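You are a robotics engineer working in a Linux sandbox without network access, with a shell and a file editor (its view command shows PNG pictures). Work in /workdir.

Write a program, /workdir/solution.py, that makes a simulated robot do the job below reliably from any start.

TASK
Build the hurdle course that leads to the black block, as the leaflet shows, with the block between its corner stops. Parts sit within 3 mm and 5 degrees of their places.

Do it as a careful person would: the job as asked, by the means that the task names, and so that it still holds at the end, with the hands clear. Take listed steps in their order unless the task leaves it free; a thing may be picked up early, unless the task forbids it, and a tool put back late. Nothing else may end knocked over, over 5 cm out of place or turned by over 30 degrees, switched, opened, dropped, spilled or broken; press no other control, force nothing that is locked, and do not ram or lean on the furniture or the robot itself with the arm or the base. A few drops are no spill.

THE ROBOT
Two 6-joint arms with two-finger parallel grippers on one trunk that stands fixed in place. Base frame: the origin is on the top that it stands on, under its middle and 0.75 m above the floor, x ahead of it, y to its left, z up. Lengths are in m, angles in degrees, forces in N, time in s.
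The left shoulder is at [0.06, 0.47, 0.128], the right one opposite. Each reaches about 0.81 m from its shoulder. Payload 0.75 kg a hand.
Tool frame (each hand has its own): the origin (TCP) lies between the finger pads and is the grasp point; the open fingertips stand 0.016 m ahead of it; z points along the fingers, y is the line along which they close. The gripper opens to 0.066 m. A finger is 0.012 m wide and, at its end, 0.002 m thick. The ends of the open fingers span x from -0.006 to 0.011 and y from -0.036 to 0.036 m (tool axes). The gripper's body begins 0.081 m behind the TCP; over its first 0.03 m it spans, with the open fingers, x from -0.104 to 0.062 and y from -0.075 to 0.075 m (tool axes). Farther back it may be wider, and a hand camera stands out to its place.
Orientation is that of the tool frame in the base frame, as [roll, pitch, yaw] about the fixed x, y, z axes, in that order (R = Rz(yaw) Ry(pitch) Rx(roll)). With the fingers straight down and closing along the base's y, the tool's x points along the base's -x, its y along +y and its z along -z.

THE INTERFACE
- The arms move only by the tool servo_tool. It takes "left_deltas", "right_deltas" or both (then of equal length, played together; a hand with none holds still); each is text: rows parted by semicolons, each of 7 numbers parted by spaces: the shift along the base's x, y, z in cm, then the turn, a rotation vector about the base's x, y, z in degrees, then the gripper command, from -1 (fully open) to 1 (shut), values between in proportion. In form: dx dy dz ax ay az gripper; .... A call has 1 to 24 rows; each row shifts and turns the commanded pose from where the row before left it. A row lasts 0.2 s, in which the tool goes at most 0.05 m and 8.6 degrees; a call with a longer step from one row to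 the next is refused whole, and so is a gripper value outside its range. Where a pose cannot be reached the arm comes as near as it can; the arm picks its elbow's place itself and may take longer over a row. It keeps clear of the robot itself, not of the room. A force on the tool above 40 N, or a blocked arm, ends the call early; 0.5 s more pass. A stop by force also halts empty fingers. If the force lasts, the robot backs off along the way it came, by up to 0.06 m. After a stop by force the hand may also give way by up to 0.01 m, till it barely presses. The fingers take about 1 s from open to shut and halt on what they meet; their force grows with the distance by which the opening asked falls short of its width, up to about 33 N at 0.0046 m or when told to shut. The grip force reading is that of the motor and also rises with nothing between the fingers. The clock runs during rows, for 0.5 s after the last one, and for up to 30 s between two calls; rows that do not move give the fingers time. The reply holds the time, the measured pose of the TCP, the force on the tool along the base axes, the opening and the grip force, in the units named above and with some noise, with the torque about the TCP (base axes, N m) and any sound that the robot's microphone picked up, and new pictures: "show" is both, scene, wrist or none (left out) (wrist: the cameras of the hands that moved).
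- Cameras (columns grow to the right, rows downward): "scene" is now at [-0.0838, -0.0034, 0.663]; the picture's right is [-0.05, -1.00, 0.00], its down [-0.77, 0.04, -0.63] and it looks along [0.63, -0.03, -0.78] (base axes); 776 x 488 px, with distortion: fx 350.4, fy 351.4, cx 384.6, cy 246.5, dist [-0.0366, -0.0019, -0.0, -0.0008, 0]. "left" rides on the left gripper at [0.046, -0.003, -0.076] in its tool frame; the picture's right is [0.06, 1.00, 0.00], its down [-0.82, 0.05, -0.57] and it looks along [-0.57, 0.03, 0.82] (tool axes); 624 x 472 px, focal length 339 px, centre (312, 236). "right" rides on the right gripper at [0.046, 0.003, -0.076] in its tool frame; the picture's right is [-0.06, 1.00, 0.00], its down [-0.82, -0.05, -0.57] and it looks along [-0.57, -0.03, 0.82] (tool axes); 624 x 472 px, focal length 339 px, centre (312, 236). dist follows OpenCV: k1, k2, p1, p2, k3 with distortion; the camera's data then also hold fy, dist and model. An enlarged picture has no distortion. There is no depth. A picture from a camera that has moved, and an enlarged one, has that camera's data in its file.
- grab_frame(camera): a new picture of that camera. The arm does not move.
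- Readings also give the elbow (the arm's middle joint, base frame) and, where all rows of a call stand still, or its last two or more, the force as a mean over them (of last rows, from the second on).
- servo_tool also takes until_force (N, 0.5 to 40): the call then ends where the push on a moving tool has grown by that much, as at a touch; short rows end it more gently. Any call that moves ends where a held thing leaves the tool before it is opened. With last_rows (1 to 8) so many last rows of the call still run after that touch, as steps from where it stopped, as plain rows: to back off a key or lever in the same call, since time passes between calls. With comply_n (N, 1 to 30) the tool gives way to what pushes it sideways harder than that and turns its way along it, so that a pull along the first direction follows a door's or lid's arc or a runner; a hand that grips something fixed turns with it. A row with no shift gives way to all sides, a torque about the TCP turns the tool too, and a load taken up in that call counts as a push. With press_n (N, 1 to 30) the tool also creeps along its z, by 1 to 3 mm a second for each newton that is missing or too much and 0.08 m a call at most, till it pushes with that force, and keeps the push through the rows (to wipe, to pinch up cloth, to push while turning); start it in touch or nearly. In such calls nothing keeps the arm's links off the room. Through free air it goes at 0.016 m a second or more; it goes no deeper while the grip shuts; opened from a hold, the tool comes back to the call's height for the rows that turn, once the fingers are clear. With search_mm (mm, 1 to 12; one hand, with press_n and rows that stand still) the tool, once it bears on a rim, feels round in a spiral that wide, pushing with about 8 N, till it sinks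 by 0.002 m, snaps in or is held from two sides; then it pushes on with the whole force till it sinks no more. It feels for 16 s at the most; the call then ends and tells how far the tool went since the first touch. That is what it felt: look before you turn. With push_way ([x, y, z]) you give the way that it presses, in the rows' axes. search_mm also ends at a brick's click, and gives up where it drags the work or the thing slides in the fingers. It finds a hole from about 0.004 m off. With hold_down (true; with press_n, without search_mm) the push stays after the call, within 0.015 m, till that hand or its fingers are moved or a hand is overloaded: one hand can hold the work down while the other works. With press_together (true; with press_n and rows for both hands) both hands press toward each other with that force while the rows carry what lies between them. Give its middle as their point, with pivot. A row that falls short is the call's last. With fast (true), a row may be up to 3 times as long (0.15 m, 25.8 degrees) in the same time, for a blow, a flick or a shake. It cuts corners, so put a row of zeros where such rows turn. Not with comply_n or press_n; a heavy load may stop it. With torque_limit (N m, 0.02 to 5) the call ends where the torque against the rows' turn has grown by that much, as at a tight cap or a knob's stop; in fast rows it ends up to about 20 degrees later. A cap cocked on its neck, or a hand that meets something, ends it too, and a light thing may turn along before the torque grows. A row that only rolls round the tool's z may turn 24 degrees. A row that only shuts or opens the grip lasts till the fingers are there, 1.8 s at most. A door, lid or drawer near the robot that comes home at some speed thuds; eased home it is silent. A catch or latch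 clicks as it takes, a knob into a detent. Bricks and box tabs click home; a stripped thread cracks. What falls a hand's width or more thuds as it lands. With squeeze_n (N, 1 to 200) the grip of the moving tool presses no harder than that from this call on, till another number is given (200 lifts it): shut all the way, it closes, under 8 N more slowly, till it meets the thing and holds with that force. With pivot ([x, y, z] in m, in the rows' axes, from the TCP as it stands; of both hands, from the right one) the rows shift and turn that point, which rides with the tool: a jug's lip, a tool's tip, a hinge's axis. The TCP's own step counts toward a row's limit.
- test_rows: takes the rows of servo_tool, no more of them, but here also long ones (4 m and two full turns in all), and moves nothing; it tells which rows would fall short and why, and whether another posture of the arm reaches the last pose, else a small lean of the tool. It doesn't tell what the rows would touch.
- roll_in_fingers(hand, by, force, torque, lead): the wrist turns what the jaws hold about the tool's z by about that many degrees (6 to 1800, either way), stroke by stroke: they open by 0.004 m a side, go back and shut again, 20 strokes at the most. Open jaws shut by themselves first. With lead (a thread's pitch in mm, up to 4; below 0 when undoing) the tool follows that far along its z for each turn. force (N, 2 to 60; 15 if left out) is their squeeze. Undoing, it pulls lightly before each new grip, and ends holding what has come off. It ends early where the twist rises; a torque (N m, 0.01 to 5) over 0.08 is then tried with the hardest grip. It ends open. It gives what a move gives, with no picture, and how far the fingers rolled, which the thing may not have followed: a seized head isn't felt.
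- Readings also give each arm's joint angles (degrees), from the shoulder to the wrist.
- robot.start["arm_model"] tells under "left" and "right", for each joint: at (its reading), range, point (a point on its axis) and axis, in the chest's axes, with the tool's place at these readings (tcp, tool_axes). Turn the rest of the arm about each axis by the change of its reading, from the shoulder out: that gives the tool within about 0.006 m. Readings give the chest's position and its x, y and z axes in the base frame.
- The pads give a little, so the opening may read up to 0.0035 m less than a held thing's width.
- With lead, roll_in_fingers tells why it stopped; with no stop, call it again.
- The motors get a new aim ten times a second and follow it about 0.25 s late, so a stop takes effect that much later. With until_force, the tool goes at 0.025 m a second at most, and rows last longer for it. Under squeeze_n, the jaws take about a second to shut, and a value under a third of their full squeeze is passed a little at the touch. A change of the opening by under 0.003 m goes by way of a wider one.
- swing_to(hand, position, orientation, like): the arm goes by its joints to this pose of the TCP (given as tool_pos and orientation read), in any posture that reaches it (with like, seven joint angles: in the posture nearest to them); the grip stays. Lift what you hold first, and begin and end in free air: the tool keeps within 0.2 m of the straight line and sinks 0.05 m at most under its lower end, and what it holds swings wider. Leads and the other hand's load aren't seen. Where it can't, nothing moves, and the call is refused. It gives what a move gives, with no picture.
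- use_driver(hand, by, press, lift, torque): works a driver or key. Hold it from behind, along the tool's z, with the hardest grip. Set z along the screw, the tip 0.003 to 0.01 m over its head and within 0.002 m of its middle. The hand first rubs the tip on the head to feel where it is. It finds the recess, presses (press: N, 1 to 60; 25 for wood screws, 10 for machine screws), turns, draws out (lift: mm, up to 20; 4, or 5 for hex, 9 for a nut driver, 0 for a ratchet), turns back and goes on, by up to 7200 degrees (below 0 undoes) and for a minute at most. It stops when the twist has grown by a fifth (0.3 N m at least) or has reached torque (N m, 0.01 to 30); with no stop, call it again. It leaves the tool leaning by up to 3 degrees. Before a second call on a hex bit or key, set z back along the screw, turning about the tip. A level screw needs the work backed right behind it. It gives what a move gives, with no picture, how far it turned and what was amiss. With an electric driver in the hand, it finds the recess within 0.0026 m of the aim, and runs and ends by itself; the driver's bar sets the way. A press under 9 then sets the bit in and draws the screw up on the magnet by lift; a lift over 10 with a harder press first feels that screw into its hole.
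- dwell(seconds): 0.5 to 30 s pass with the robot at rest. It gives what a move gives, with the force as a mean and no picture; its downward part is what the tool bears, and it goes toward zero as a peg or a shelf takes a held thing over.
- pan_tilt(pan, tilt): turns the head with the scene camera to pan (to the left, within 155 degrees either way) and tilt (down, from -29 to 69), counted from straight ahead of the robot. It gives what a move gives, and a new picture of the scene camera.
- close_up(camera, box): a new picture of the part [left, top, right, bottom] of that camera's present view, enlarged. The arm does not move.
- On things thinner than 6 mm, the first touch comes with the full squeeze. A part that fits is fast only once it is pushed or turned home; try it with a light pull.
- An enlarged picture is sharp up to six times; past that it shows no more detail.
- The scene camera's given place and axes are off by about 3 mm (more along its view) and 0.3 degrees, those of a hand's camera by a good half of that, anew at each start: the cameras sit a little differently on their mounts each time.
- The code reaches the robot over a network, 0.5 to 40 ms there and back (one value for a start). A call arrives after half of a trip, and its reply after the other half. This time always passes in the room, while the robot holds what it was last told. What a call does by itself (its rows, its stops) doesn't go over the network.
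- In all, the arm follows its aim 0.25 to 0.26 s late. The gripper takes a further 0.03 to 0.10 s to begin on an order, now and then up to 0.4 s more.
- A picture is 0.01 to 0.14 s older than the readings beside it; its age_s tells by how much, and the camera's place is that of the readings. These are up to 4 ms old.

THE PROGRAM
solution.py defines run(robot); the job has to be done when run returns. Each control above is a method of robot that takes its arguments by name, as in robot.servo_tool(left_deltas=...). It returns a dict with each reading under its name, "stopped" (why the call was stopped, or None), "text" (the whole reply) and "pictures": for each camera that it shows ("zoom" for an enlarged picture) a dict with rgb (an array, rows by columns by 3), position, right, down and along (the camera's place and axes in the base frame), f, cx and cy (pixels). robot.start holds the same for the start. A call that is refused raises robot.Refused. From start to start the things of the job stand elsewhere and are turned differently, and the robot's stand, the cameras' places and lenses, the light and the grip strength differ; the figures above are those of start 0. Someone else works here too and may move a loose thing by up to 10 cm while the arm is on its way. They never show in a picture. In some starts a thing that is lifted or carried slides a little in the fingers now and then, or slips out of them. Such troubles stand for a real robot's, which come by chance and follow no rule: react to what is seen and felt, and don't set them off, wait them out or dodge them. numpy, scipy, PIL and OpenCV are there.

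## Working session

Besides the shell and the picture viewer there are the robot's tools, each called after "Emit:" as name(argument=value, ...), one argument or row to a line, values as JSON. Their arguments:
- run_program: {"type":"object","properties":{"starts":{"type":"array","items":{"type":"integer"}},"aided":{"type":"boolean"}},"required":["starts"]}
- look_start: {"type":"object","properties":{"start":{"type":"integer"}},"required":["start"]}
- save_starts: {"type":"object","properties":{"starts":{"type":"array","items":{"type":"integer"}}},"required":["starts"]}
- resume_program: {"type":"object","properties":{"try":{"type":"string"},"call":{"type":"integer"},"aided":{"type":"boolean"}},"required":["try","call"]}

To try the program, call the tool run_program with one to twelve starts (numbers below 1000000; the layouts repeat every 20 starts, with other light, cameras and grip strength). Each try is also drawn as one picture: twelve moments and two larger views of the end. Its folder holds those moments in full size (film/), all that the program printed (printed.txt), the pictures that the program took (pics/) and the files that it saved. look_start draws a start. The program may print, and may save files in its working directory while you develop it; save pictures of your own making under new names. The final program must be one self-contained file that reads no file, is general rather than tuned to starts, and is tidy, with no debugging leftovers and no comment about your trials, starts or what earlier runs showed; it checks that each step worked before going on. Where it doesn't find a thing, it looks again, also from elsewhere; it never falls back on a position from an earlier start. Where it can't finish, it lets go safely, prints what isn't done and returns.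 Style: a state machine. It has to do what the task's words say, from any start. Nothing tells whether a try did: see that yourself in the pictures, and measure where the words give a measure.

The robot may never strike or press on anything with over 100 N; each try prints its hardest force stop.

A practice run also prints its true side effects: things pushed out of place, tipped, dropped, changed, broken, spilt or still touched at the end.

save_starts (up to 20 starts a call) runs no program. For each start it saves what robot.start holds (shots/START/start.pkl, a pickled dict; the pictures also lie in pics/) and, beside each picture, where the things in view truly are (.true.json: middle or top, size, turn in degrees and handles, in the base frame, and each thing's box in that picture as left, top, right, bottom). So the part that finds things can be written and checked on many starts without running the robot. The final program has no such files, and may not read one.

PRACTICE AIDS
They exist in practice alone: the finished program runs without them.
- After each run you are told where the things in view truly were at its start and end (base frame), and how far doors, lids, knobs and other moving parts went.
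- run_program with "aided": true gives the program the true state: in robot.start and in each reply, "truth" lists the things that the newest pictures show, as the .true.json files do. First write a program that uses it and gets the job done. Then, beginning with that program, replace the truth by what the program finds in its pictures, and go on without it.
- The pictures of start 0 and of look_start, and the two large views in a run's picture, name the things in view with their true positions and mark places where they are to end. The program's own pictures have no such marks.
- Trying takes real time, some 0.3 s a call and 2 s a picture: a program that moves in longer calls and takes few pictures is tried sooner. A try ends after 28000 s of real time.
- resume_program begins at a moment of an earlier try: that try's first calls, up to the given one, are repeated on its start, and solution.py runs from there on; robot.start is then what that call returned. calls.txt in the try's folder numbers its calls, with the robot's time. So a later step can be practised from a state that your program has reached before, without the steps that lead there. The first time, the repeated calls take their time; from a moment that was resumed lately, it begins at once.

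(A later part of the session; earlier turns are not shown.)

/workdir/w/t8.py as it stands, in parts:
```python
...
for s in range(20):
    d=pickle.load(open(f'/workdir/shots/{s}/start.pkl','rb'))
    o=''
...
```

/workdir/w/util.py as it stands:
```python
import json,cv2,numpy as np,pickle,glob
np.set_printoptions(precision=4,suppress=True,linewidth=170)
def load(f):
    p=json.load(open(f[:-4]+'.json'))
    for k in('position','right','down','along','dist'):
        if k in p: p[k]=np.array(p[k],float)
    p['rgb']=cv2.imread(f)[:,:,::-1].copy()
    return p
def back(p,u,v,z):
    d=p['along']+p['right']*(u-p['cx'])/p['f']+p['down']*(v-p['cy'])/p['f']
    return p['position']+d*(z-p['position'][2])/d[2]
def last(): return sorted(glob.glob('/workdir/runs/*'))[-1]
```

View /workdir/w/a.png

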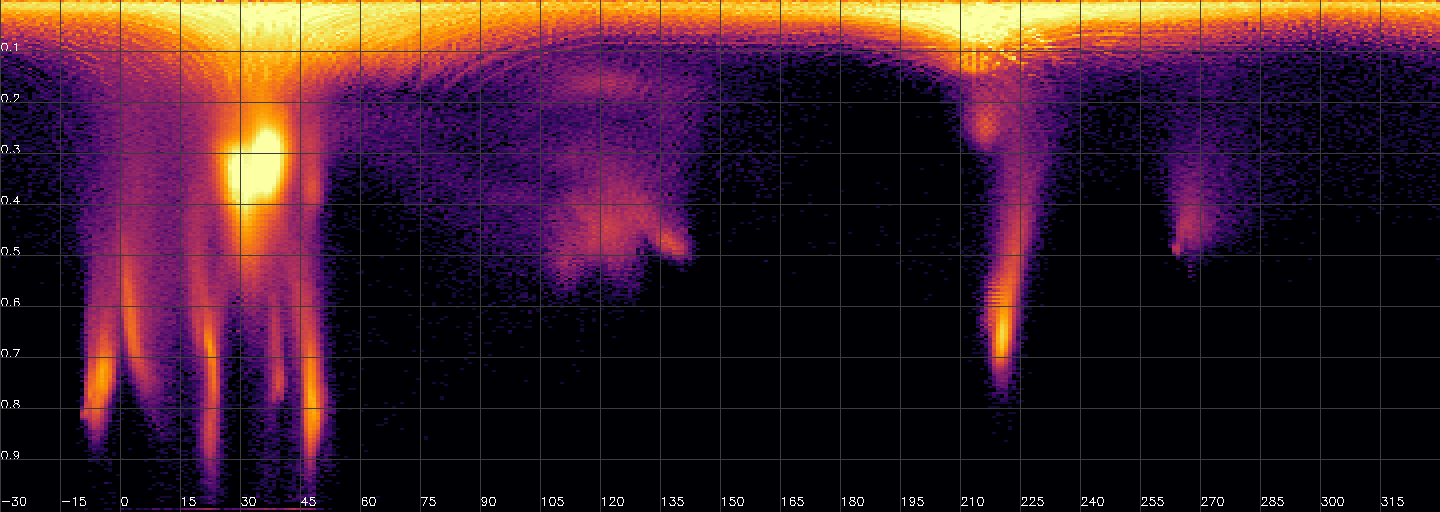

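```bash
mkdir -p /workdir/src; cd /workdir/src; cat > a_geometry.py <<'E'
"""Builds the hurdle course of the leaflet with two arms.

The course plate is the measuring gauge: the head camera and both arms are calibrated on its
holes and markings. Parts are found by fitting their outlines, carried over in one or more
collision-checked grasps, measured in the hand, seated by feel and then checked by eye.
All poses are 4x4 matrices in the base frame, lengths in m and angles in rad.
"""
import itertools
from dataclasses import dataclass, field
from enum import Enum, auto

import cv2
import numpy as np
from scipy.spatial import ConvexHull
from scipy.spatial.transform import Rotation

MM = 1e-3
DEG = np.pi / 180
UP = np.array([0.0, 0.0, 1.0])


# ---------------------------------------------------------------- poses and solids

def pose(position=(0, 0, 0), rotation=None):
    result = np.eye(4)
    result[:3, 3] = position
    if rotation is not None:
        result[:3, :3] = rotation
    return result


def turn(axis, angle):
    """The pose that turns about the x, y or z axis (0, 1 or 2)."""
    i, j = (axis + 1) % 3, (axis + 2) % 3
    result = np.eye(4)
    result[i, i] = result[j, j] = np.cos(angle)
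    result[j, i] = np.sin(angle)
    result[i, j] = -result[j, i]
    return result


def inverse(frame):
    return pose(-frame[:3, :3].T @ frame[:3, 3], frame[:3, :3].T)


def apply(frame, points):
    return np.asarray(points) @ frame[:3, :3].T + frame[:3, 3]


def unit(vectors):
    return vectors / (np.linalg.norm(vectors, axis=-1, keepdims=True) + 1e-12)


def spin(vector):
    return Rotation.from_rotvec(vector).as_matrix()


def spin_between(start, end):
    """The rotation vector, in the outer frame's axes, from one pose to another."""
    return Rotation.from_matrix(end[:3, :3] @ start[:3, :3].T).as_rotvec()


def angle_between(a, b):
    return float(np.arccos(np.clip(unit(np.asarray(a)) @ unit(np.asarray(b)), -1, 1)))


def nudged(frame, step, centre=(0, 0, 0)):
    """The frame turned by step[:3] about its own point centre and shifted by step[3:]."""
    rotation = spin(step[:3]) @ frame[:3, :3]
    return pose(apply(frame, centre) + step[3:] - rotation @ centre, rotation)


def difference(start, end, centre=(0, 0, 0)):
    """The step for which nudged(start, step, centre) is end."""
    return np.r_[spin_between(start, end), apply(end, centre) - apply(start, centre)]


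def shifted(frame, shift):
    return pose(shift) @ frame


def upright_turn(direction):
    """The smallest turn that makes a direction point up."""
    direction = unit(np.asarray(direction, float))
    axis = np.cross(direction, UP)
    axis = unit(axis) if np.linalg.norm(axis) > 1e-6 else np.array([1.0, 0.0, 0.0])
    return pose(rotation=spin(axis * angle_between(direction, UP)))


class Solid:
    """A convex piece: the hull of some points, with its edges rounded outward by a radius."""

    def __init__(self, points, radius=0.0, coloured=True):
        self.points, self.radius, self.coloured = np.asarray(points, float), radius, coloured
        hull = ConvexHull(self.points)
        self.planes = np.unique(hull.equations.round(7), axis=0)
        edges = [(sorted(set(corners) & set(hull.simplices[other])), face, other)
                 for face, corners in enumerate(hull.simplices) for other in hull.neighbors[face]
                 if other > face and hull.equations[face, :3] @ hull.equations[other, :3] < 0.99999]
        self.ends = self.points[[edge[0] for edge in edges]]
        self.sides = hull.equations[[edge[1:] for edge in edges]]

    def pierced(self, eye, points, margin=0.0):
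        """Where the rays eye -> points enter the piece, in ray lengths (inf where they miss)."""
        room = 0.55 * self.radius + margin - (self.planes[:, :3] @ eye + self.planes[:, 3])
        slope = (points - eye) @ self.planes[:, :3].T
        cut = room / np.where(abs(slope) < 1e-12, 1e-12, slope)
        enter = np.where(slope <= -1e-12, cut, -np.inf).max(1)
        leave = np.where(slope > -1e-12, cut, np.inf).min(1)
        return np.where((enter < leave) & (leave > 0), enter, np.inf)

    def rim(self, eye, spacing):
        """Points on the outline as seen from eye, with their outward directions."""
        facing = self.sides[..., :3] @ eye + self.sides[..., 3] > 0
        chosen = facing[:, 0] != facing[:, 1]
        start, run = self.ends[chosen, 0], self.ends[chosen, 1] - self.ends[chosen, 0]
        outward = unit(np.cross(run, start - eye))
        outward *= np.sign(((start - self.points.mean(0)) * outward).sum(1))[:, None]
        seen = np.linalg.norm(np.cross(run, unit(start + run / 2 - eye)), axis=1)
        count = np.floor(seen / spacing + 0.6).astype(int)
        edge = np.repeat(np.arange(len(count)), count)
        share = (np.arange(len(edge)) - (np.cumsum(count) - count)[edge] + 0.7) / (count[edge] + 0.4)
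        return start[edge] + run[edge] * share[:, None] + outward[edge] * self.radius, outward[edge]


def box_points(low, high):
    return np.array(list(itertools.product(*zip(low, high))), float)


def block_solid(low, high, radius=0.0):
    """A box given in mm."""
    return Solid(box_points(np.add(low, radius), np.subtract(high, radius)) * MM, radius * MM)


def round_points(profile, sides=28):
    """A turned shape about z from (height, radius) pairs in mm."""
    angles = np.arange(sides) * 2 * np.pi / sides
    return np.array([(r * np.cos(a), r * np.sin(a), z) for z, r in profile for a in angles]) * MM


class Shape:
    """A part's body, made of convex pieces. Marks are colour borders on its surface."""

    def __init__(self, colour, solids, marks=None):
        self.colour, self.solids, self.marks = colour, solids, marks
        signs = box_points((-1, -1, -1), (1, 1, 1)) / np.sqrt(3)
        self.corners = [(s.points[:, None] + signs * s.radius).reshape(-1, 3) if s.radius else s.points
                        for s in solids]
        self.hull = np.vstack(self.corners)
        self.hull = self.hull[ConvexHull(self.hull).vertices]
        self.centre = (self.hull.min(0) + self.hull.max(0)) / 2
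        self.size = np.linalg.norm(self.hull - self.centre, axis=1).max()

    def outline(self, eye, spacing):
        """Points where the part's colour ends as seen from eye, with the directions out of it."""
        found = []
        for solid in self.solids:
            if solid.coloured:
                points, outward = solid.rim(eye, spacing)
                free = np.ones(len(points), bool)
                for other in self.solids:
                    if other is not solid:
                        free &= np.isinf(other.pierced(eye, points + outward * 0.25 * MM))
                found.append((points[free], outward[free]))
        if self.marks is not None:
            points, outward, normals = self.marks
            facing = (unit(eye - points) * normals).sum(1) > 0.45
            found.append((points[facing], outward[facing]))
        return np.vstack([f[0] for f in found]), np.vstack([f[1] for f in found])

    def lowest(self, frame):
        return apply(frame, self.hull)[:, 2].min()
E
cat > c_vision.py <<'E'


# ---------------------------------------------------------------- pictures

HUES = {'orange': (20, 8.5, 0.50), 'yellow': (48, 8, 0.55), 'green': (118, 38, 0.26),
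        'blue': (220, 18, 0.36), 'purple': (272, 28, 0.22), 'red': (3, 11, 0.40),
        'wood': (34, 12, 0.19)}


def sample(image, pixels):
    """Bilinear samples of an image at pixels (..., 2); zero outside it."""
    flat = pixels.reshape(-1, 2).astype(np.float32)
    padded = np.vstack([flat, np.zeros((-len(flat) % 1024, 2), np.float32)]).reshape(-1, 1024, 2)
    values = cv2.remap(image, padded, None, cv2.INTER_LINEAR, borderMode=cv2.BORDER_CONSTANT)
    return values.reshape((-1,) + image.shape[2:])[:len(flat)].reshape(pixels.shape[:-1] + image.shape[2:])


def ramp(values, middle, width):
    return np.clip((values - middle) / width + 0.5, 0, 1)


def told_pose(picture):
    """The camera's pose as the robot tells it."""
    u, _, v = np.linalg.svd(np.stack([picture['right'], picture['down'], picture['along']], 1))
    return pose(picture['position'], u @ v)


def white_of(picture):
    """The colour that the table cloth has in a picture."""
    pixels = picture['rgb'].reshape(-1, 3).astype(np.float32)
    pale = pixels[(pixels.max(1) > 70) & (pixels.max(1) < 252) & (pixels.min(1) > 0.62 * pixels.max(1))]
    if len(pale) < 500:
        return np.full(3, 180.0)
    return np.median(pale / pale.mean(1, keepdims=True), 0) * np.percentile(pale.mean(1), 90)


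class View:
    """A picture without distortion, with the camera's pose and the solids that hide things in it."""

    def __init__(self, picture, frame, white, screens=(), slack=0.2 * MM):
        self.rgb = cv2.GaussianBlur(picture['rgb'].astype(np.float32), (0, 0), 0.8) / np.float32(white)
        self.focal, self.middle = picture['f'], np.array([picture['cx'], picture['cy']]) - 0.5
        self.frame, self.screens, self.slack = frame, list(screens), slack
        self.height, self.width = self.rgb.shape[:2]
        self.grey = self.rgb.mean(2)
        self.maps = {}

    @property
    def eye(self):
        return self.frame[:3, 3]

    def pixels_of(self, local):
        return local[..., :2] / np.maximum(local[..., 2:], 1e-3) * self.focal + self.middle

    def project(self, points):
        return self.pixels_of(apply(inverse(self.frame), points))

    def ground(self, pixels, height):
        """The points at a height that the pixels show."""
        flat = (np.asarray(pixels, float) - self.middle) / self.focal
        rays = np.concatenate([flat, np.ones_like(flat[..., :1])], -1) @ self.frame[:3, :3].T
        return self.eye + rays * ((height - self.eye[2]) / np.minimum(rays[..., 2:], -1e-3))

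    def scale_at(self, point):
        """Pixels to the metre at a point."""
        return self.focal / max((point - self.eye) @ self.frame[:3, 2], 0.02)

    def shows(self, points, border=3, margin=1.0 * MM):
        """Which points lie in the picture and not behind a screen."""
        local = apply(inverse(self.frame), points)
        pixels = self.pixels_of(local)
        seen = (local[:, 2] > 0.015) & (pixels > border).all(1)
        seen &= (pixels < np.array([self.width, self.height]) - 1 - border).all(1)
        for solid, frame in self.screens:
            into = inverse(frame)
            seen &= solid.pierced(apply(into, self.eye), apply(into, points), margin) > 0.995
        return seen

    def colour(self, name):
        """How surely each pixel has the named colour, 0 to 1."""
        if name not in self.maps:
            if 'hsv' not in self.maps:
                self.maps['hsv'] = cv2.cvtColor(self.rgb, cv2.COLOR_RGB2HSV)
            hue, saturation, value = cv2.split(self.maps['hsv'])
            if name == 'black':
                sure = ramp(-value, -0.25, 0.12) * ramp(-saturation * value, -0.075, 0.04)
            else:
                middle, spread, least = HUES[name]
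                sure = ramp(-abs((hue - middle + 180) % 360 - 180), -spread, spread * 0.5)
                sure = sure * ramp(saturation, least, 0.14) * ramp(saturation * value, 0.045, 0.03)
            self.maps[name] = sure.astype(np.float32)
        return self.maps[name]


def across(view, points, outward):
    """Pixels of points and the unit directions in the picture that lead outward from them."""
    pixels = view.project(points)
    along = view.project(points + np.cross(outward, unit(points - view.eye)) * 1e-4) - pixels
    normals = unit(along[:, ::-1] * [-1, 1])
    out = view.project(points + outward * 1e-4) - pixels
    return pixels, normals * np.sign((normals * out).sum(1))[:, None]


def profiles(image, pixels, normals, offsets):
    lines = pixels[:, None] + normals[:, None] * offsets[..., None]
    sideways = (normals[:, ::-1] * [-1, 1])[:, None]
    return sum(sample(image, lines + sideways * k) for k in (-1, 0, 1)) / 3


def summit(values, index):
    """The fraction of a step by which each row's peak lies beside its index."""
    rows = np.arange(len(values))
    before, at, after = values[rows, index - 1], values[rows, index], values[rows, index + 1]
    return np.clip(0.5 * (before - after) / np.minimum(before - 2 * at + after, -1e-9), -1, 1)


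def colour_edges(view, colour, pixels, normals, reach):
    """Offsets along the normals to where a colour ends, and which of them were found."""
    band = int(np.clip(reach / 3, 3, 8))
    steps = np.arange(-np.ceil(reach) - band, np.ceil(reach) + band + 1)
    sums = np.cumsum(profiles(view.colour(colour), pixels, normals, steps[None]), 1)
    inside = (sums[:, band:-band] - sums[:, :-2 * band]) / band
    drop = inside - (sums[:, 2 * band:] - sums[:, band:-band]) / band
    places = steps[band:-band] + 0.5
    best = (drop * np.exp(-0.5 * (places / reach) ** 2)).argmax(1)
    found = drop[np.arange(len(best)), best] > 0.4
    fine = places[best][:, None] + np.arange(-4, 4.1, 0.5)
    colours = profiles(view.rgb, pixels, normals, fine)
    contrast = np.linalg.norm(colours[:, 4:] - colours[:, :-4], axis=2)
    peak = contrast[:, 1:-1].argmax(1) + 1
    offsets = fine[np.arange(len(peak)), peak + 2] + 0.5 * summit(contrast, peak)
    ends = pixels + normals * offsets[:, None]
    found &= (ends > 5).all(1) & (ends < np.array([view.width, view.height]) - 6).all(1)
    return offsets, found


def pixel_gradients(view, points, normals):
    """How many pixels each point moves along its normal for a metre's shift in the outer frame."""
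    local = apply(inverse(view.frame), points)
    slope = np.c_[normals, -(normals * local[:, :2]).sum(1) / local[:, 2]] * (view.focal / local[:, 2:])
    return slope @ view.frame[:3, :3].T


# ---------------------------------------------------------------- fitting a part's outline

@dataclass
class Fit:
    frame: np.ndarray
    match: float = 0.0
    count: int = 0
    matches: list = field(default_factory=list)
    spread: np.ndarray = field(default_factory=lambda: np.ones(6))


def outline_evidence(shape, frame, view, reach):
    """Outline points of the posed shape that a view shows, and the edges found near them."""
    points, outward = shape.outline(apply(inverse(frame), view.eye), max(1.2 * MM, shape.size / 25))
    placed = apply(frame, points)
    seen = view.shows(placed, border=6)
    if seen.sum() < 4:
        return None
    points, placed = points[seen], placed[seen]
    pixels, normals = across(view, placed, outward[seen] @ frame[:3, :3].T)
    scale = view.focal / apply(inverse(view.frame), placed)[:, 2]
    offsets, found = colour_edges(view, shape.colour, pixels, normals, max(reach * np.median(scale), 2))
    return points, pixels + normals * offsets[:, None], normals, scale, found


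def fit_part(shape, guess, views, sigma, reaches=(4, 3, 2, 1.2, 0.8, 0.6), prior=None):
    """Fits a shape's pose to its outline in the views; sigma is the doubt about the prior pose."""
    frame, prior = guess, guess if prior is None else prior
    stiffness = np.diag(1 / np.square(sigma))
    result = Fit(guess)
    for reach in np.array(reaches) * MM:
        evidence = [(view, outline_evidence(shape, frame, view, reach)) for view in views]
        for _ in range(3):
            normal, pull = stiffness.copy(), stiffness @ difference(frame, prior, shape.centre)
            hits, counts = [], []
            for view, seen in evidence:
                if seen is None:
                    hits.append(0)
                    counts.append(0)
                    continue
                points, ends, normals, scale, found = seen
                placed = apply(frame, points)
                gap = ((ends - view.project(placed)) * normals).sum(1) / scale
                slope = pixel_gradients(view, placed, normals) / scale[:, None]
                rows = np.c_[np.cross(placed - apply(frame, shape.centre), slope), slope, normals]
                trust = np.where(found, 1 / (1 + (gap / (0.35 * reach)) ** 2), 0)
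                trust *= min(1.0, 30 / len(gap)) / (0.15 * MM) ** 2
                square, side = rows.T @ (rows * trust[:, None]), rows.T @ (trust * gap)
                loose = square[:6, 6:] @ np.linalg.inv(square[6:, 6:] + np.eye(2) / view.slack ** 2)
                normal += square[:6, :6] - loose @ square[6:, :6]
                pull += side[:6] - loose @ side[6:]
                hits.append(int((found & (abs(gap) < 0.55 * MM + view.slack)).sum()))
                counts.append(len(gap))
            frame = nudged(frame, np.linalg.solve(normal, pull), shape.centre)
        result = Fit(frame, sum(hits) / max(sum(counts), 1), sum(hits),
                     [hit / max(count, 1) for hit, count in zip(hits, counts)],
                     np.sqrt(np.diag(np.linalg.inv(normal))))
    return result


def silhouette(shape, frame, view, zoom=1.0, origin=(0, 0), size=None):
    """The mask of the posed shape's coloured pieces, in a window of the view."""
    mask = np.zeros(size or (view.height, view.width), np.uint8)
    for solid, corners in zip(shape.solids, shape.corners):
        if solid.coloured:
            pixels = np.clip((view.project(apply(frame, corners)) - origin) * zoom, -4000, 4000)
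            cv2.fillConvexPoly(mask, cv2.convexHull((pixels * 16).astype(np.int32)), 1, shift=4)
    return mask


def match_silhouettes(shape, view, frames, mask, wander):
    """Slides each posed silhouette over a colour mask; gives (score, moved pose), best first."""
    centre = apply(frames[0], shape.centre)
    scale = view.scale_at(centre)
    zoom = min(1.0, 1 / (scale * max(0.7 * MM, shape.size / 40)))
    half = int(shape.size * 1.25 * scale * zoom) + 4
    spare = int(wander * scale * zoom) + 1
    middle = view.project(centre)
    warp = np.c_[np.eye(2) * zoom, half + spare - middle * zoom]
    window = cv2.warpAffine(cv2.GaussianBlur(mask, (0, 0), 0.4 / zoom), warp, (2 * (half + spare) + 1,) * 2)
    scored = []
    for frame in frames:
        point = apply(frame, shape.centre)
        body = silhouette(shape, frame, view, zoom, view.project(point) - half / zoom, (2 * half + 1,) * 2)
        halo = cv2.dilate(body, np.ones((7, 7), np.uint8))
        inside = cv2.matchTemplate(window, body.astype(np.float32), cv2.TM_CCORR)
        around = cv2.matchTemplate(window, halo.astype(np.float32), cv2.TM_CCORR)
        _, score, _, place = cv2.minMaxLoc(inside / (body.sum() + 1.5 * (around - inside) + 1))
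        there = view.ground(middle + (np.array(place) - spare) / zoom, point[2])
        scored.append((score, shifted(frame, there - point)))
    return sorted(scored, key=lambda entry: -entry[0])


# ---------------------------------------------------------------- the plate as a gauge

def plate_marks():
    """Edge points of the plate's holes and print, their outward directions and their mark's number."""
    square = np.array([(-1, -1), (1, -1), (1, 1), (-1, 1)])
    polygons = [np.array(hole) + square * HOLE_HALF for hole in HOLES]
    polygons += [np.array([0, 121.47 - 14.02 * k]) + square * [1.08, 3.94] for k in range(13)]
    polygons += [np.array([(6.66, -59.8), (-6.66, -59.8), (0, -73.56)])]
    points, outward, numbers = [], [], []
    for number, polygon in enumerate(polygons):
        for start, end in zip(polygon, np.roll(polygon, -1, 0)):
            length = np.linalg.norm(end - start)
            for share in (0.2, 0.4, 0.6, 0.8) if length > 10 else (0.3, 0.7) if length > 5 else (0.5,):
                points.append([*(start + (end - start) * share) * MM, PLATE_TOP])
                outward.append([(end - start)[1] / length, (start - end)[0] / length, 0])
                numbers.append(number)
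    return np.array(points), np.array(outward), np.array(numbers)


MARK_POINTS, MARK_OUTWARD, MARK_NUMBERS = plate_marks()


def mark_edges(view, plate, reach):
    """The plate's mark points that a view shows, with the dark-to-light edges found near them."""
    points = apply(plate, MARK_POINTS)
    pixels = view.project(points)
    along = view.project(points + np.cross(UP, MARK_OUTWARD) @ plate[:3, :3].T * 1e-4) - pixels
    normals = unit(along[:, ::-1] * [-1, 1])
    normals *= np.sign((normals * (view.project(points + MARK_OUTWARD @ plate[:3, :3].T * 1e-4)
                                   - pixels)).sum(1))[:, None]
    steps = np.arange(-reach - 2, reach + 2.01, 0.5)
    grey = profiles(view.grey, pixels, normals, steps[None])
    rise, places = grey[:, 4:] - grey[:, :-4], steps[2:-2]
    best = (rise * np.exp(-0.5 * (places / reach) ** 2))[:, 1:-1].argmax(1) + 1
    rows = np.arange(len(best))
    found = rise[rows, best] > np.maximum(0.12 * grey[rows, best + 4], 0.03)
    found &= rise[rows, best] >= np.maximum(rise[rows, best - 1], rise[rows, best + 1])
    seen = view.shows(points, border=reach + 3, margin=1.5 * MM)
    ends = pixels + normals * (places[best] + 0.5 * summit(rise, best))[:, None]
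    return seen, seen & found, ends, normals


@dataclass
class Sighting:
    """A camera pose measured on the plate; weight is the inverse covariance of its difference()."""
    frame: np.ndarray
    weight: np.ndarray
    count: int
    match: float


def sight_plate(views, plate, sigma, reaches=(8, 5, 3, 2, 2)):
    """Measures the pose of a camera from its views of the plate. The views keep their old pose."""
    prior = frame = views[0].frame
    stiffness = np.diag(1 / np.square(sigma))
    points = apply(plate, MARK_POINTS)
    for reach in reaches:
        for view in views:
            view.frame = frame
        evidence = [mark_edges(view, plate, reach) for view in views]
        for _ in range(3):
            weight, pull, count = np.zeros((6, 6)), np.zeros(6), 0
            for view, (_, found, ends, normals) in zip(views, evidence):
                view.frame = frame
                gap = ((ends - view.project(points)) * normals).sum(1)[found]
                slope = -pixel_gradients(view, points[found], normals[found])
                rows = np.c_[np.cross(points[found] - view.eye, slope), slope]
                trust = 1 / (1 + (gap / (0.25 * reach)) ** 2) / 0.6 ** 2
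                weight += rows.T @ (rows * trust[:, None])
                pull += rows.T @ (trust * gap)
                count += int((abs(gap) < 1).sum())
            frame = nudged(frame, np.linalg.solve(weight + stiffness,
                                                  pull + stiffness @ difference(frame, prior)))
    for view in views:
        view.frame = prior
    return Sighting(frame, weight, count, count / max(sum(seen.sum() for seen, *_ in evidence), 1))


def darkness(view, width):
    """How much darker than its surroundings each pixel is, for marks under width pixels wide."""
    around = cv2.morphologyEx(view.grey, cv2.MORPH_CLOSE, np.ones((width, width), np.uint8))
    return (np.clip((around - view.grey) / (around + 0.03) - 0.1, 0, 0.3) * (around > 0.22)).astype(np.float32)


def mark_probes():
    """Points in and just outside the plate's marks, with weights that reward dark marks."""
    points = np.vstack([MARK_POINTS - MARK_OUTWARD * np.where(MARK_NUMBERS < len(HOLES), 2.5, 1)[:, None] * MM,
                        MARK_POINTS + MARK_OUTWARD * 4.5 * MM])
    return points[::2], np.repeat([1.0, -1.0], len(MARK_POINTS))[::2]


def search_camera(view, plate, sigma, rng):
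    """A rough camera pose, near the view's, that puts the plate's marks on dark spots."""
    probes, weights = mark_probes()
    local = apply(inverse(view.frame), apply(plate, probes))
    dark = darkness(view, 45)
    steps = rng.normal(size=(4000, 6)) * sigma
    for stage, blur in enumerate((4, 3, 2, 1.5, 1)):
        moved = local @ spin(steps[:, :3]).transpose(0, 2, 1) + steps[:, None, 3:]
        scores = sample(cv2.GaussianBlur(dark, (0, 0), blur), view.pixels_of(moved)) @ weights
        best = steps[np.argsort(-scores)[:25]]
        steps = np.vstack([best, np.repeat(best, 40, 0) + rng.normal(size=(1000, 6)) * sigma * 0.3 * 0.7 ** stage])
    return view.frame @ inverse(pose(best[0, 3:], spin(best[0, :3])))
E
cat > ../w/t9.py <<'E'
from util import *
HOLES=[(0,142.2)];HOLE_HALF=6.06;PLATE_TOP=.018
exec(open('/workdir/src/a_geometry.py').read()); exec(open('/workdir/src/c_vision.py').read())
def peg(w,l,c):
    return Solid(np.vstack([box_points((-w,-w,-l+c),(w,w,0.5)),box_points((-w+c,-w+c,-l),(w-c,w-c,-l+.1))])*MM)
def stop(p):
    w,l,c,o,a,h,r=p  # peg half, peg len, chamfer, outer, inner, height, radius
    return Shape('orange',[peg(w,l,c),block_solid((-o,-o,0),(28-o,a,h),r),block_solid((-o,-o,0),(a,28-o,h),r)])
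def cone(p):
    w,l,c,h1,h2,rt=p
    return Shape('purple',[peg(w,l,c),Solid(round_points([(0,13),(h1,13),(h2,rt)]))])
def post(p):
    w,l,c,h,d,g0,g1,r=p
    S=[peg(w,l,c),block_solid((-9,-9,0),(9,9,h-d),r)]
    for s in(-1,1):
        S.append(Solid(np.array([(x,s*y,z) for x in(-9+r,9-r) for y,z in[(9-r,h-d-3),(9-r,h-r),(g1+r*.4,h-r),(g0+r*.4,h-d-r),(g0,h-d-3)]])*MM,r*MM))
    return Shape('green',S)
P0={'corner stop':(stop,[5.7,11,1,6,6,16,1]),'start cone':(cone,[5.7,11,1,15,35,3]),'hurdle post':(post,[5.7,11,1,48,4.5,2.5,7,.6])}
def draw(sh,fr,v,out):
    im=(v.rgb[:,:,::-1]*170).clip(0,255).astype('u1').copy(); pts,_=sh.outline(apply(inverse(fr),v.eye),0.7*MM); px=v.project(apply(fr,pts))
    for u in px: cv2.circle(im,(int(u[0]*16),int(u[1]*16)),10,(0,255,0),-1,cv2.LINE_AA,4)
    c=px.mean(0).astype(int); out.append(cv2.getRectSubPix(im,(260,260),tuple(map(float,c))))
if __name__=='__main__':
  T=[];obs={k:[] for k in P0}
  for s in(6,9,10,18):
    L=pickle.load(open(f'/workdir/runs/006_start{s}/log.pkl','rb'))
    for i,r in enumerate(L):
        if r['tag']!='hzoom': continue
        t=r['thing']; mk,p=P0[t['name']]; sh=mk(p); pic=r['pictures']['zoom']
        v=View(pic,told_pose(pic),white_of(L[i-1]['pictures'][r['hand']]))
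        tilt=t['tilt']
        downs={'corner stop':[(-.45,-.45,.77),(0,0,-1),(0,0,1)],'start cone':[(0,0,1),(.91,0,-.41),(.64,.64,-.41),(.84,.35,-.41),(.84,-.35,-.41)],'hurdle post':[(0,0,1)]}[t['name']]
        fr=[turn(2,a*DEG)@upright_turn(d) for d in downs for a in range(0,360,10)]
        fr=[shifted(f,np.array(t['centre'])-apply(f,sh.centre)) for f in fr]
        c=match_silhouettes(sh,v,fr,v.colour(sh.colour),0.02)
        best=max((fit_part(sh,f,[v],[.15,.15,.2,.01,.01,.01],(3,2,2,1.2,.8,.6,.4)) for sc,f in c[:6]),key=lambda f:f.match)
        print(s,i,t['name'],'%.2f %.2f'%(c[0][0],best.match),'tilt %d %.0f'%(tilt,angle_between(best.frame[:3,2],UP)/DEG),end=' | ')
        draw(sh,best.frame,v,T); obs[t['name']].append((v,best.frame,best.match))
  while len(T)%8: T.append(T[0]*0)
  cv2.imwrite('a.png',cv2.resize(np.vstack([np.hstack(T[k:k+8]) for k in range(0,len(T),8)]),None,fx=.85,fy=.85,interpolation=cv2.INTER_AREA))
  pickle.dump(obs,open('obs.pkl','wb'))
E
cd ../w; time python3 t9.py
```

```text
6 20 corner stop 0.79 0.60 tilt 32 36 | 6 22 corner stop 0.82 0.95 tilt 32 34 | 6 24 corner stop 0.91 0.99 tilt 40 40 | 6 26 corner stop 0.84 0.88 tilt 40 37 | 6 28 hurdle post 0.85 0.86 tilt 0 1 | 6 30 hurdle post 0.93 1.00 tilt 0 1 | 6 32 hurdle post 0.85 0.98 tilt 0 2 | 6 34 hurdle post 0.91 1.00 tilt 0 1 | 6 36 start cone 0.93 0.94 tilt 0 7 | 6 38 start cone 0.87 0.98 tilt 0 4 | 9 20 corner stop 0.77 0.98 tilt 32 34 | 9 22 corner stop 0.83 0.88 tilt 32 34 | 9 24 hurdle post 0.90 0.95 tilt 0 2 | 9 26 hurdle post 0.92 0.99 tilt 0 2 | 9 28 hurdle post 0.94 1.00 tilt 0 2 | 9 30 hurdle post 0.83 0.74 tilt 0 2 | 9 32 start cone 0.92 0.87 tilt 114 116 | 9 34 start cone 0.91 0.83 tilt 114 117 | 10 20 corner stop 0.86 0.86 tilt 40 41 | 10 22 corner stop 0.89 0.98 tilt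 40 41 | 10 24 corner stop 0.88 0.93 tilt 180 179 | 10 26 corner stop 0.88 0.85 tilt 180 179 | 10 28 hurdle post 0.83 0.70 tilt 0 2 | 10 30 hurdle post 0.90 1.00 tilt 0 2 | 10 32 hurdle post 0.90 1.00 tilt 0 2 | 10 34 hurdle post 0.92 1.00 tilt 0 2 | 10 36 start cone 0.87 0.75 tilt 0 2 | 10 38 start cone 0.92 0.97 tilt 0 3 | 18 20 corner stop 0.88 0.99 tilt 38 38 | 18 22 corner stop 0.90 1.00 tilt 38 39 | 18 24 hurdle post 0.89 0.98 tilt 0 5 | 18 26 hurdle post 0.89 0.80 tilt 0 3 | 18 28 hurdle post 0.88 1.00 tilt 0 4 | 18 30 hurdle post 0.86 0.74 tilt 0 3 | 18 32 start cone 0.93 1.00 tilt 114 117 | 18 34 start cone 0.92 0.91 tilt 114 114 | 
real	0m12.560s
user	0m11.462s
sys	0m1.229s
```

View /workdir/w/a.png

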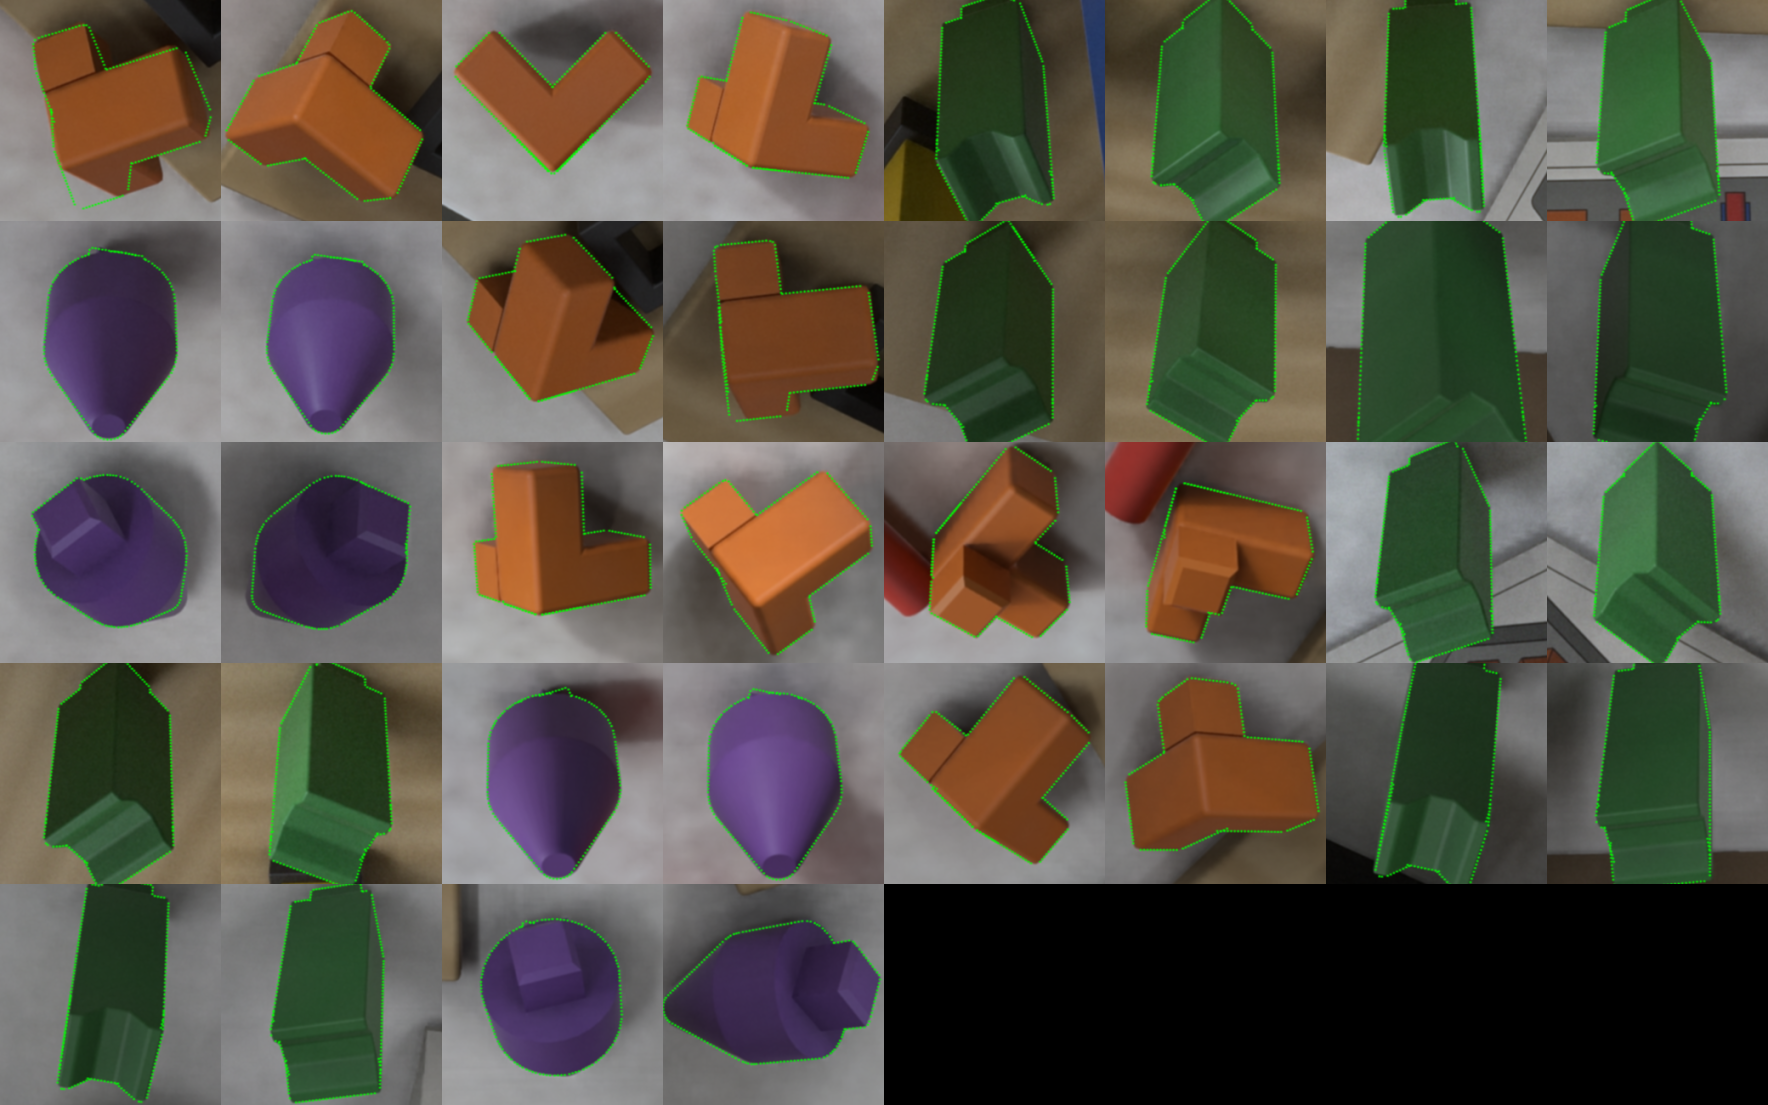

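```bash
cd /workdir/w; cat > t10.py <<'E'
from t9 import *
obs=pickle.load(open('obs.pkl','rb'))
def gaps(sh,fr,v):
    pts,ends,n,sc,found=outline_evidence(sh,fr,v,0.8*MM)
    g=((ends-v.project(apply(fr,pts)))*n).sum(1)/sc/MM
    return np.where(found,np.minimum(abs(g),0.5),0.5)
for name,(mk,p) in P0.items():
    O=[[v,f] for v,f,m in obs[name] if m>0.84]; p=np.array(p,float)
    def cost(p,keep=False):
        sh=mk(p); c=[]
        for o in O:
            f=fit_part(sh,o[1],[o[0]],[.15,.15,.2,.01,.01,.01],(.8,.5)).frame
            if keep:o[1]=f
            c.append(np.mean(gaps(sh,f,o[0])**2))
        return np.mean(c)
    for st in(.4,.3,.2,.15,.12):
        for k in range(len(p)):
            c0=cost(p,True); e=np.eye(len(p))[k]*st; a,b=cost(p-e),cost(p+e)
            cur=a+b-2*c0
            p=p+e*(np.clip(.5*(a-b)/cur,-1.5,1.5) if cur>0 else np.sign(a-b))
        print(name,p.round(2),np.sqrt(cost(p)).round(3))
E
time python3 t10.py; cat > t11.py <<'E'
from t9 import *
HOLES=[(0,142.2)]+[(s*59,y) for y in(96.2,36.2,-23.8) for s in(-1,1)]+[(s*58.95,y) for y in(-75.2,-140.4) for s in(-1,1)]
exec(open('/workdir/src/c_vision.py').read())
rows=[]
for s,c in((6,(.28,-.05)),(9,(.33,0)),(10,(.28,0)),(18,(.33,.05))):
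    L=pickle.load(open(f'/workdir/runs/006_start{s}/log.pkl','rb'))
    pic=L[1]['pictures']['zoom']; wh=white_of(L[0]['pictures']['scene']); v=View(pic,told_pose(pic),wh); plate=pose((*c,0))
    v.frame=search_camera(v,plate,np.array([.005]*3+[.005]*3),np.random.default_rng(0))
    S=sight_plate([v],plate,[.02]*6); print(s,S.count,S.match,difference(told_pose(pic),S.frame),np.sqrt(np.diag(np.linalg.inv(S.weight))))
    ys=c[1]+0.68-np.arange(1360)/1000; xs=c[0]+0.36-np.arange(560)/1000; Y,X=np.meshgrid(ys,xs); P=np.stack([X,Y,X*0+0.008],-1)
    ims=[sample(View(L[k]['pictures']['zoom'],S.frame,wh).rgb,View(L[k]['pictures']['zoom'],S.frame,wh).project(P)) for k in(2,3)]
    rows.append((np.where((Y>c[1])[...,None],*ims)[:,:,::-1]*190).clip(0,255).astype('u1'))
cv2.imwrite('a.png',np.vstack(rows[:3]))
E
python3 t11.py
```

```text
corner stop [ 5.76 11.01  0.99  5.88  5.88 15.86  0.98] 0.174
corner stop [ 5.71 11.03  0.97  5.96  5.79 15.84  1.39] 0.173
corner stop [ 5.65 10.86  0.99  6.03  5.84 15.91  1.46] 0.167
corner stop [ 5.71 10.79  0.8   6.06  5.89 15.9   1.45] 0.168
corner stop [ 5.71 10.67  0.8   6.03  5.87 15.95  1.48] 0.168
start cone [ 5.52 10.4   1.4  14.4  34.75  3.6 ] 0.155
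start cone [ 5.97 10.48  1.43 14.32 34.7   3.71] 0.145
start cone [ 5.89 10.68  1.43 14.35 34.5   3.78] 0.148
start cone [ 5.74 10.79  1.58 14.44 34.49  3.78] 0.136
start cone [ 5.62 10.86  1.46 14.38 34.54  3.6 ] 0.138
hurdle post [ 5.58 10.8   1.06 48.6   4.27  1.9   6.4   0.49] 0.118
hurdle post [ 5.71 10.8   1.07 48.59  4.28  2.19  6.85  0.35] 0.112
hurdle post [ 5.74 10.82  1.05 48.79  4.24  2.11  6.73  0.29] 0.114
hurdle post [ 5.77 10.84  1.03 48.64  4.39  2.11  6.7   0.26] 0.108
hurdle post [ 5.76 10.87  1.04 48.63  4.27  2.13  6.64  0.22] 0.112
6 232 0.8721804511278195 [-0.0072 -0.0045 -0.0002 -0.001   0.0024 -0.003 ] [0.0015 0.0018 0.0008 0.0011 0.0012 0.0008]
9 244 0.9172932330827067 [-0.0071 -0.0044  0.0008 -0.0047 -0.0006 -0.0013] [0.0014 0.0017 0.0008 0.001  0.0012 0.0009]
10 243 0.9135338345864662 [-0.0006  0.0018  0.0029  0.0007  0.0018 -0.0079] [0.0016 0.002  0.0008 0.0012 0.0013 0.0009]
18 232 0.8721804511278195 [-0.0014 -0.0035 -0.001  -0.0011  0.0016 -0.0029] [0.0016 0.002  0.0009 0.0012 0.0014 0.001 ]
real	0m16.945s
user	0m16.802s
sys	0m0.303s
```

View /workdir/w/a.png

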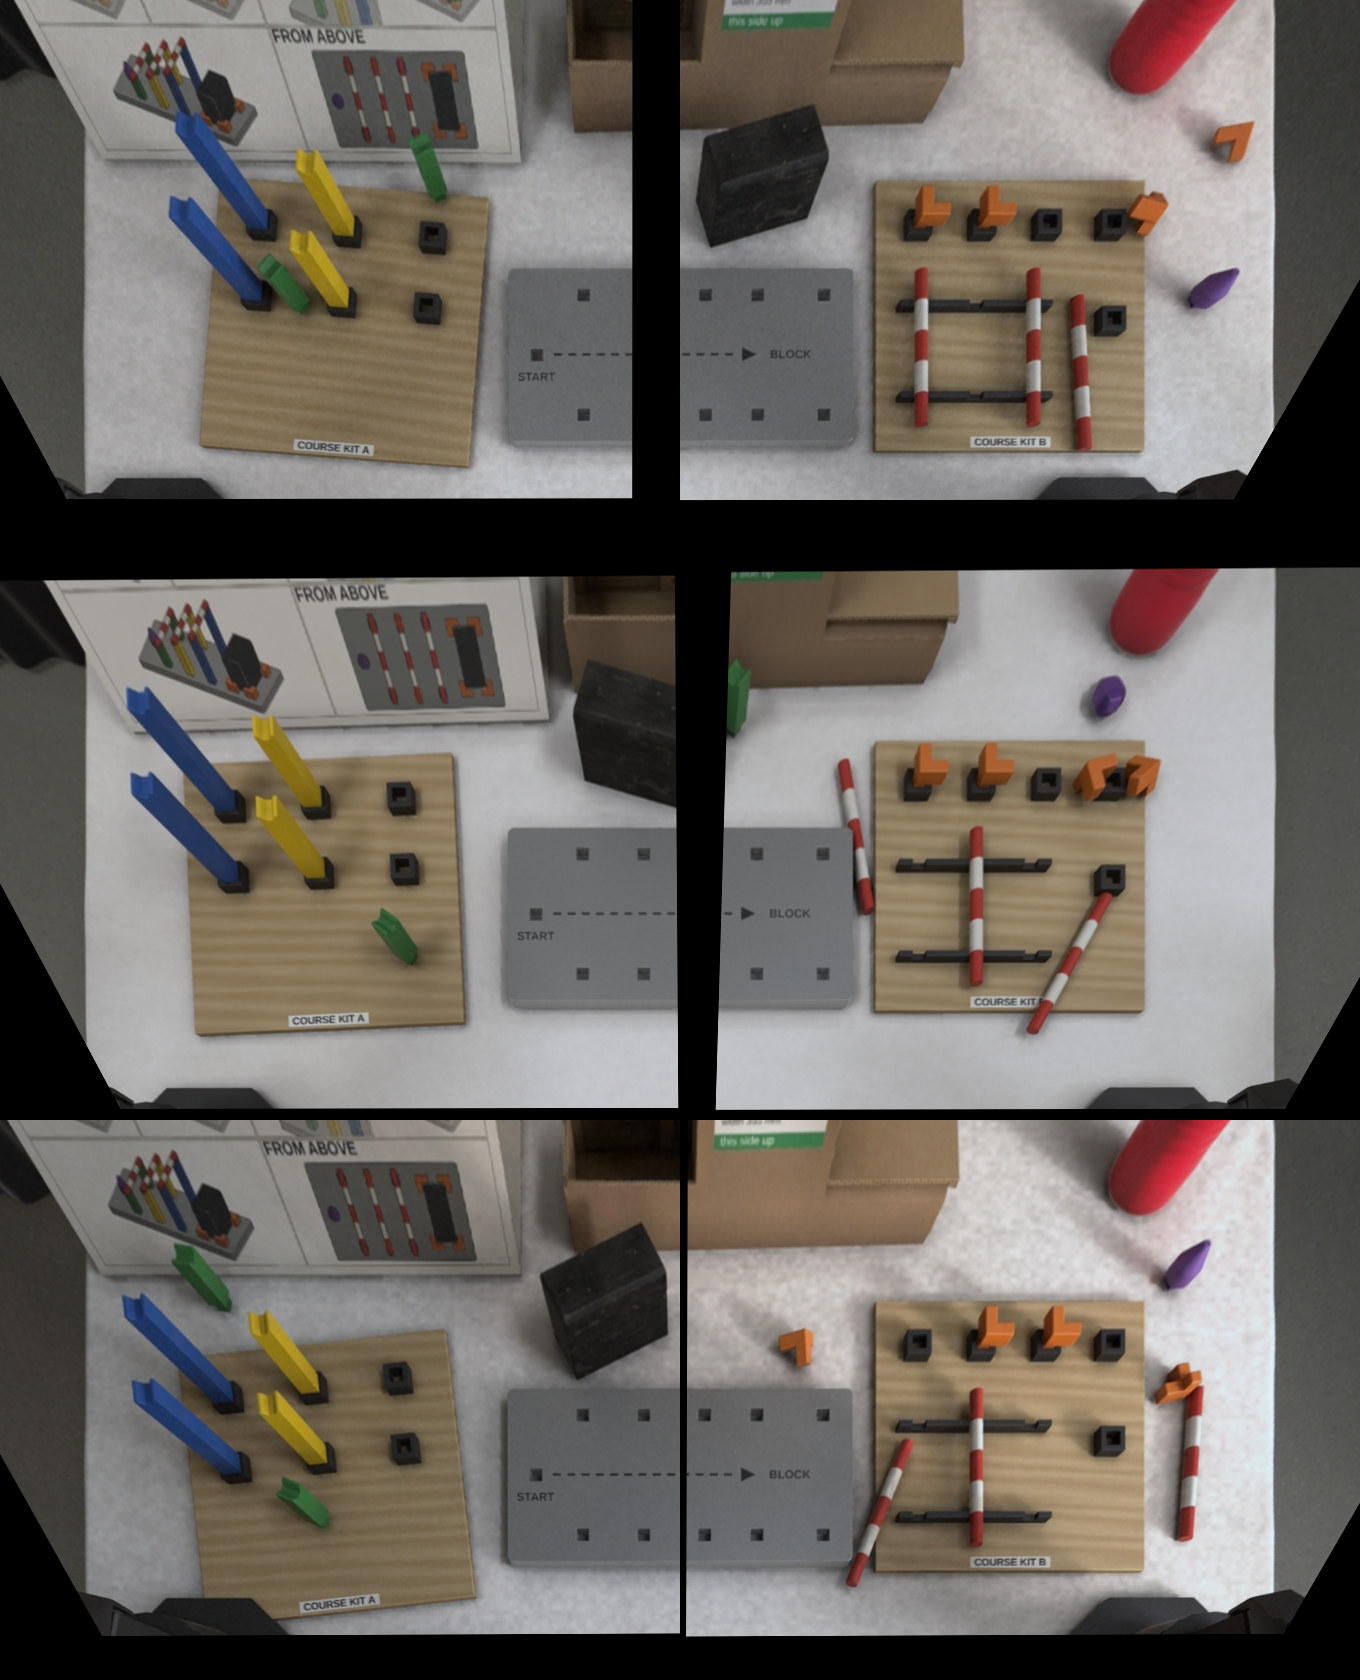

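```bash
cd /workdir/w; cat > t12.py <<'E'
from t9 import *
PL={0:(.33,.05),1:(.28,0),2:(.33,.05),3:(.28,.05),4:(.28,0),5:(.28,.05),6:(.28,-.05),7:(.28,.05),8:(.28,0),9:(.33,0),10:(.28,0),11:(.33,.05),12:(.28,.05),13:(.33,0),14:(.28,.05),15:(.33,.05),16:(.28,0),17:(.33,.05),18:(.33,.05),19:(.33,-.05)}
T=[]
for s in range(20):
    p=pickle.load(open(f'/workdir/shots/{s}/start.pkl','rb'))['pictures']['scene']; c=PL[s]
    K=np.array([[p['f'],0,p['cx']-.5],[0,p['fy'],p['cy']-.5],[0,0,1]]); K2=K.copy(); K2[1,1]=p['f']
    p['rgb']=cv2.undistort(p['rgb'],K,p['dist'],None,K2); v=View(p,told_pose(p),white_of(p))
    ys=c[1]+0.66-np.arange(0,1280,1.6)/1000; xs=c[0]+0.36-np.arange(0,290,1.6)/1000; Y,X=np.meshgrid(ys,xs); P=np.stack([X,Y,X*0],-1)
    im=(sample(v.rgb,v.project(P))[:,:,::-1]*200).clip(0,255).astype('u1').copy()
    cv2.line(im,(0,100),(330,100),(0,255,0)); cv2.line(im,(330,81),(640,81),(0,255,0)); cv2.circle(im,(702,37),22,(0,255,0)); cv2.putText(im,str(s),(0,20),0,.7,(0,255,255))
    T.append(im[:140])
cv2.imwrite('a.png',np.vstack([np.hstack(T[k:k+2]) for k in range(0,20,2)]))
# leaflet corners, start 0
p=load('/workdir/runs/003_start0/pics/004_zoom.png')
bl,br=back(p,195,289,0.003),back(p,516,391,0.003); print('base',bl,br,np.linalg.norm(bl-br))
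e=(br-bl)/np.linalg.norm(br-bl)
for (u,v),b in(((240,46),bl),((580,118),br)):
    d=p['along']+p['right']*(u-p['cx'])/p['f']+p['down']*(v-p['cy'])/p['f']; X=p['position']+d*((b-p['position'])@e)/(d@e); print('top',X,X-b)
E
python3 t12.py
```

```text
base [0.5445 0.6363 0.003 ] [0.5509 0.2142 0.003 ] 0.4221569607516996
top [0.7003 0.6387 0.266 ] [0.1558 0.0024 0.263 ]
top [0.7064 0.2166 0.2607] [0.1555 0.0024 0.2577]
```

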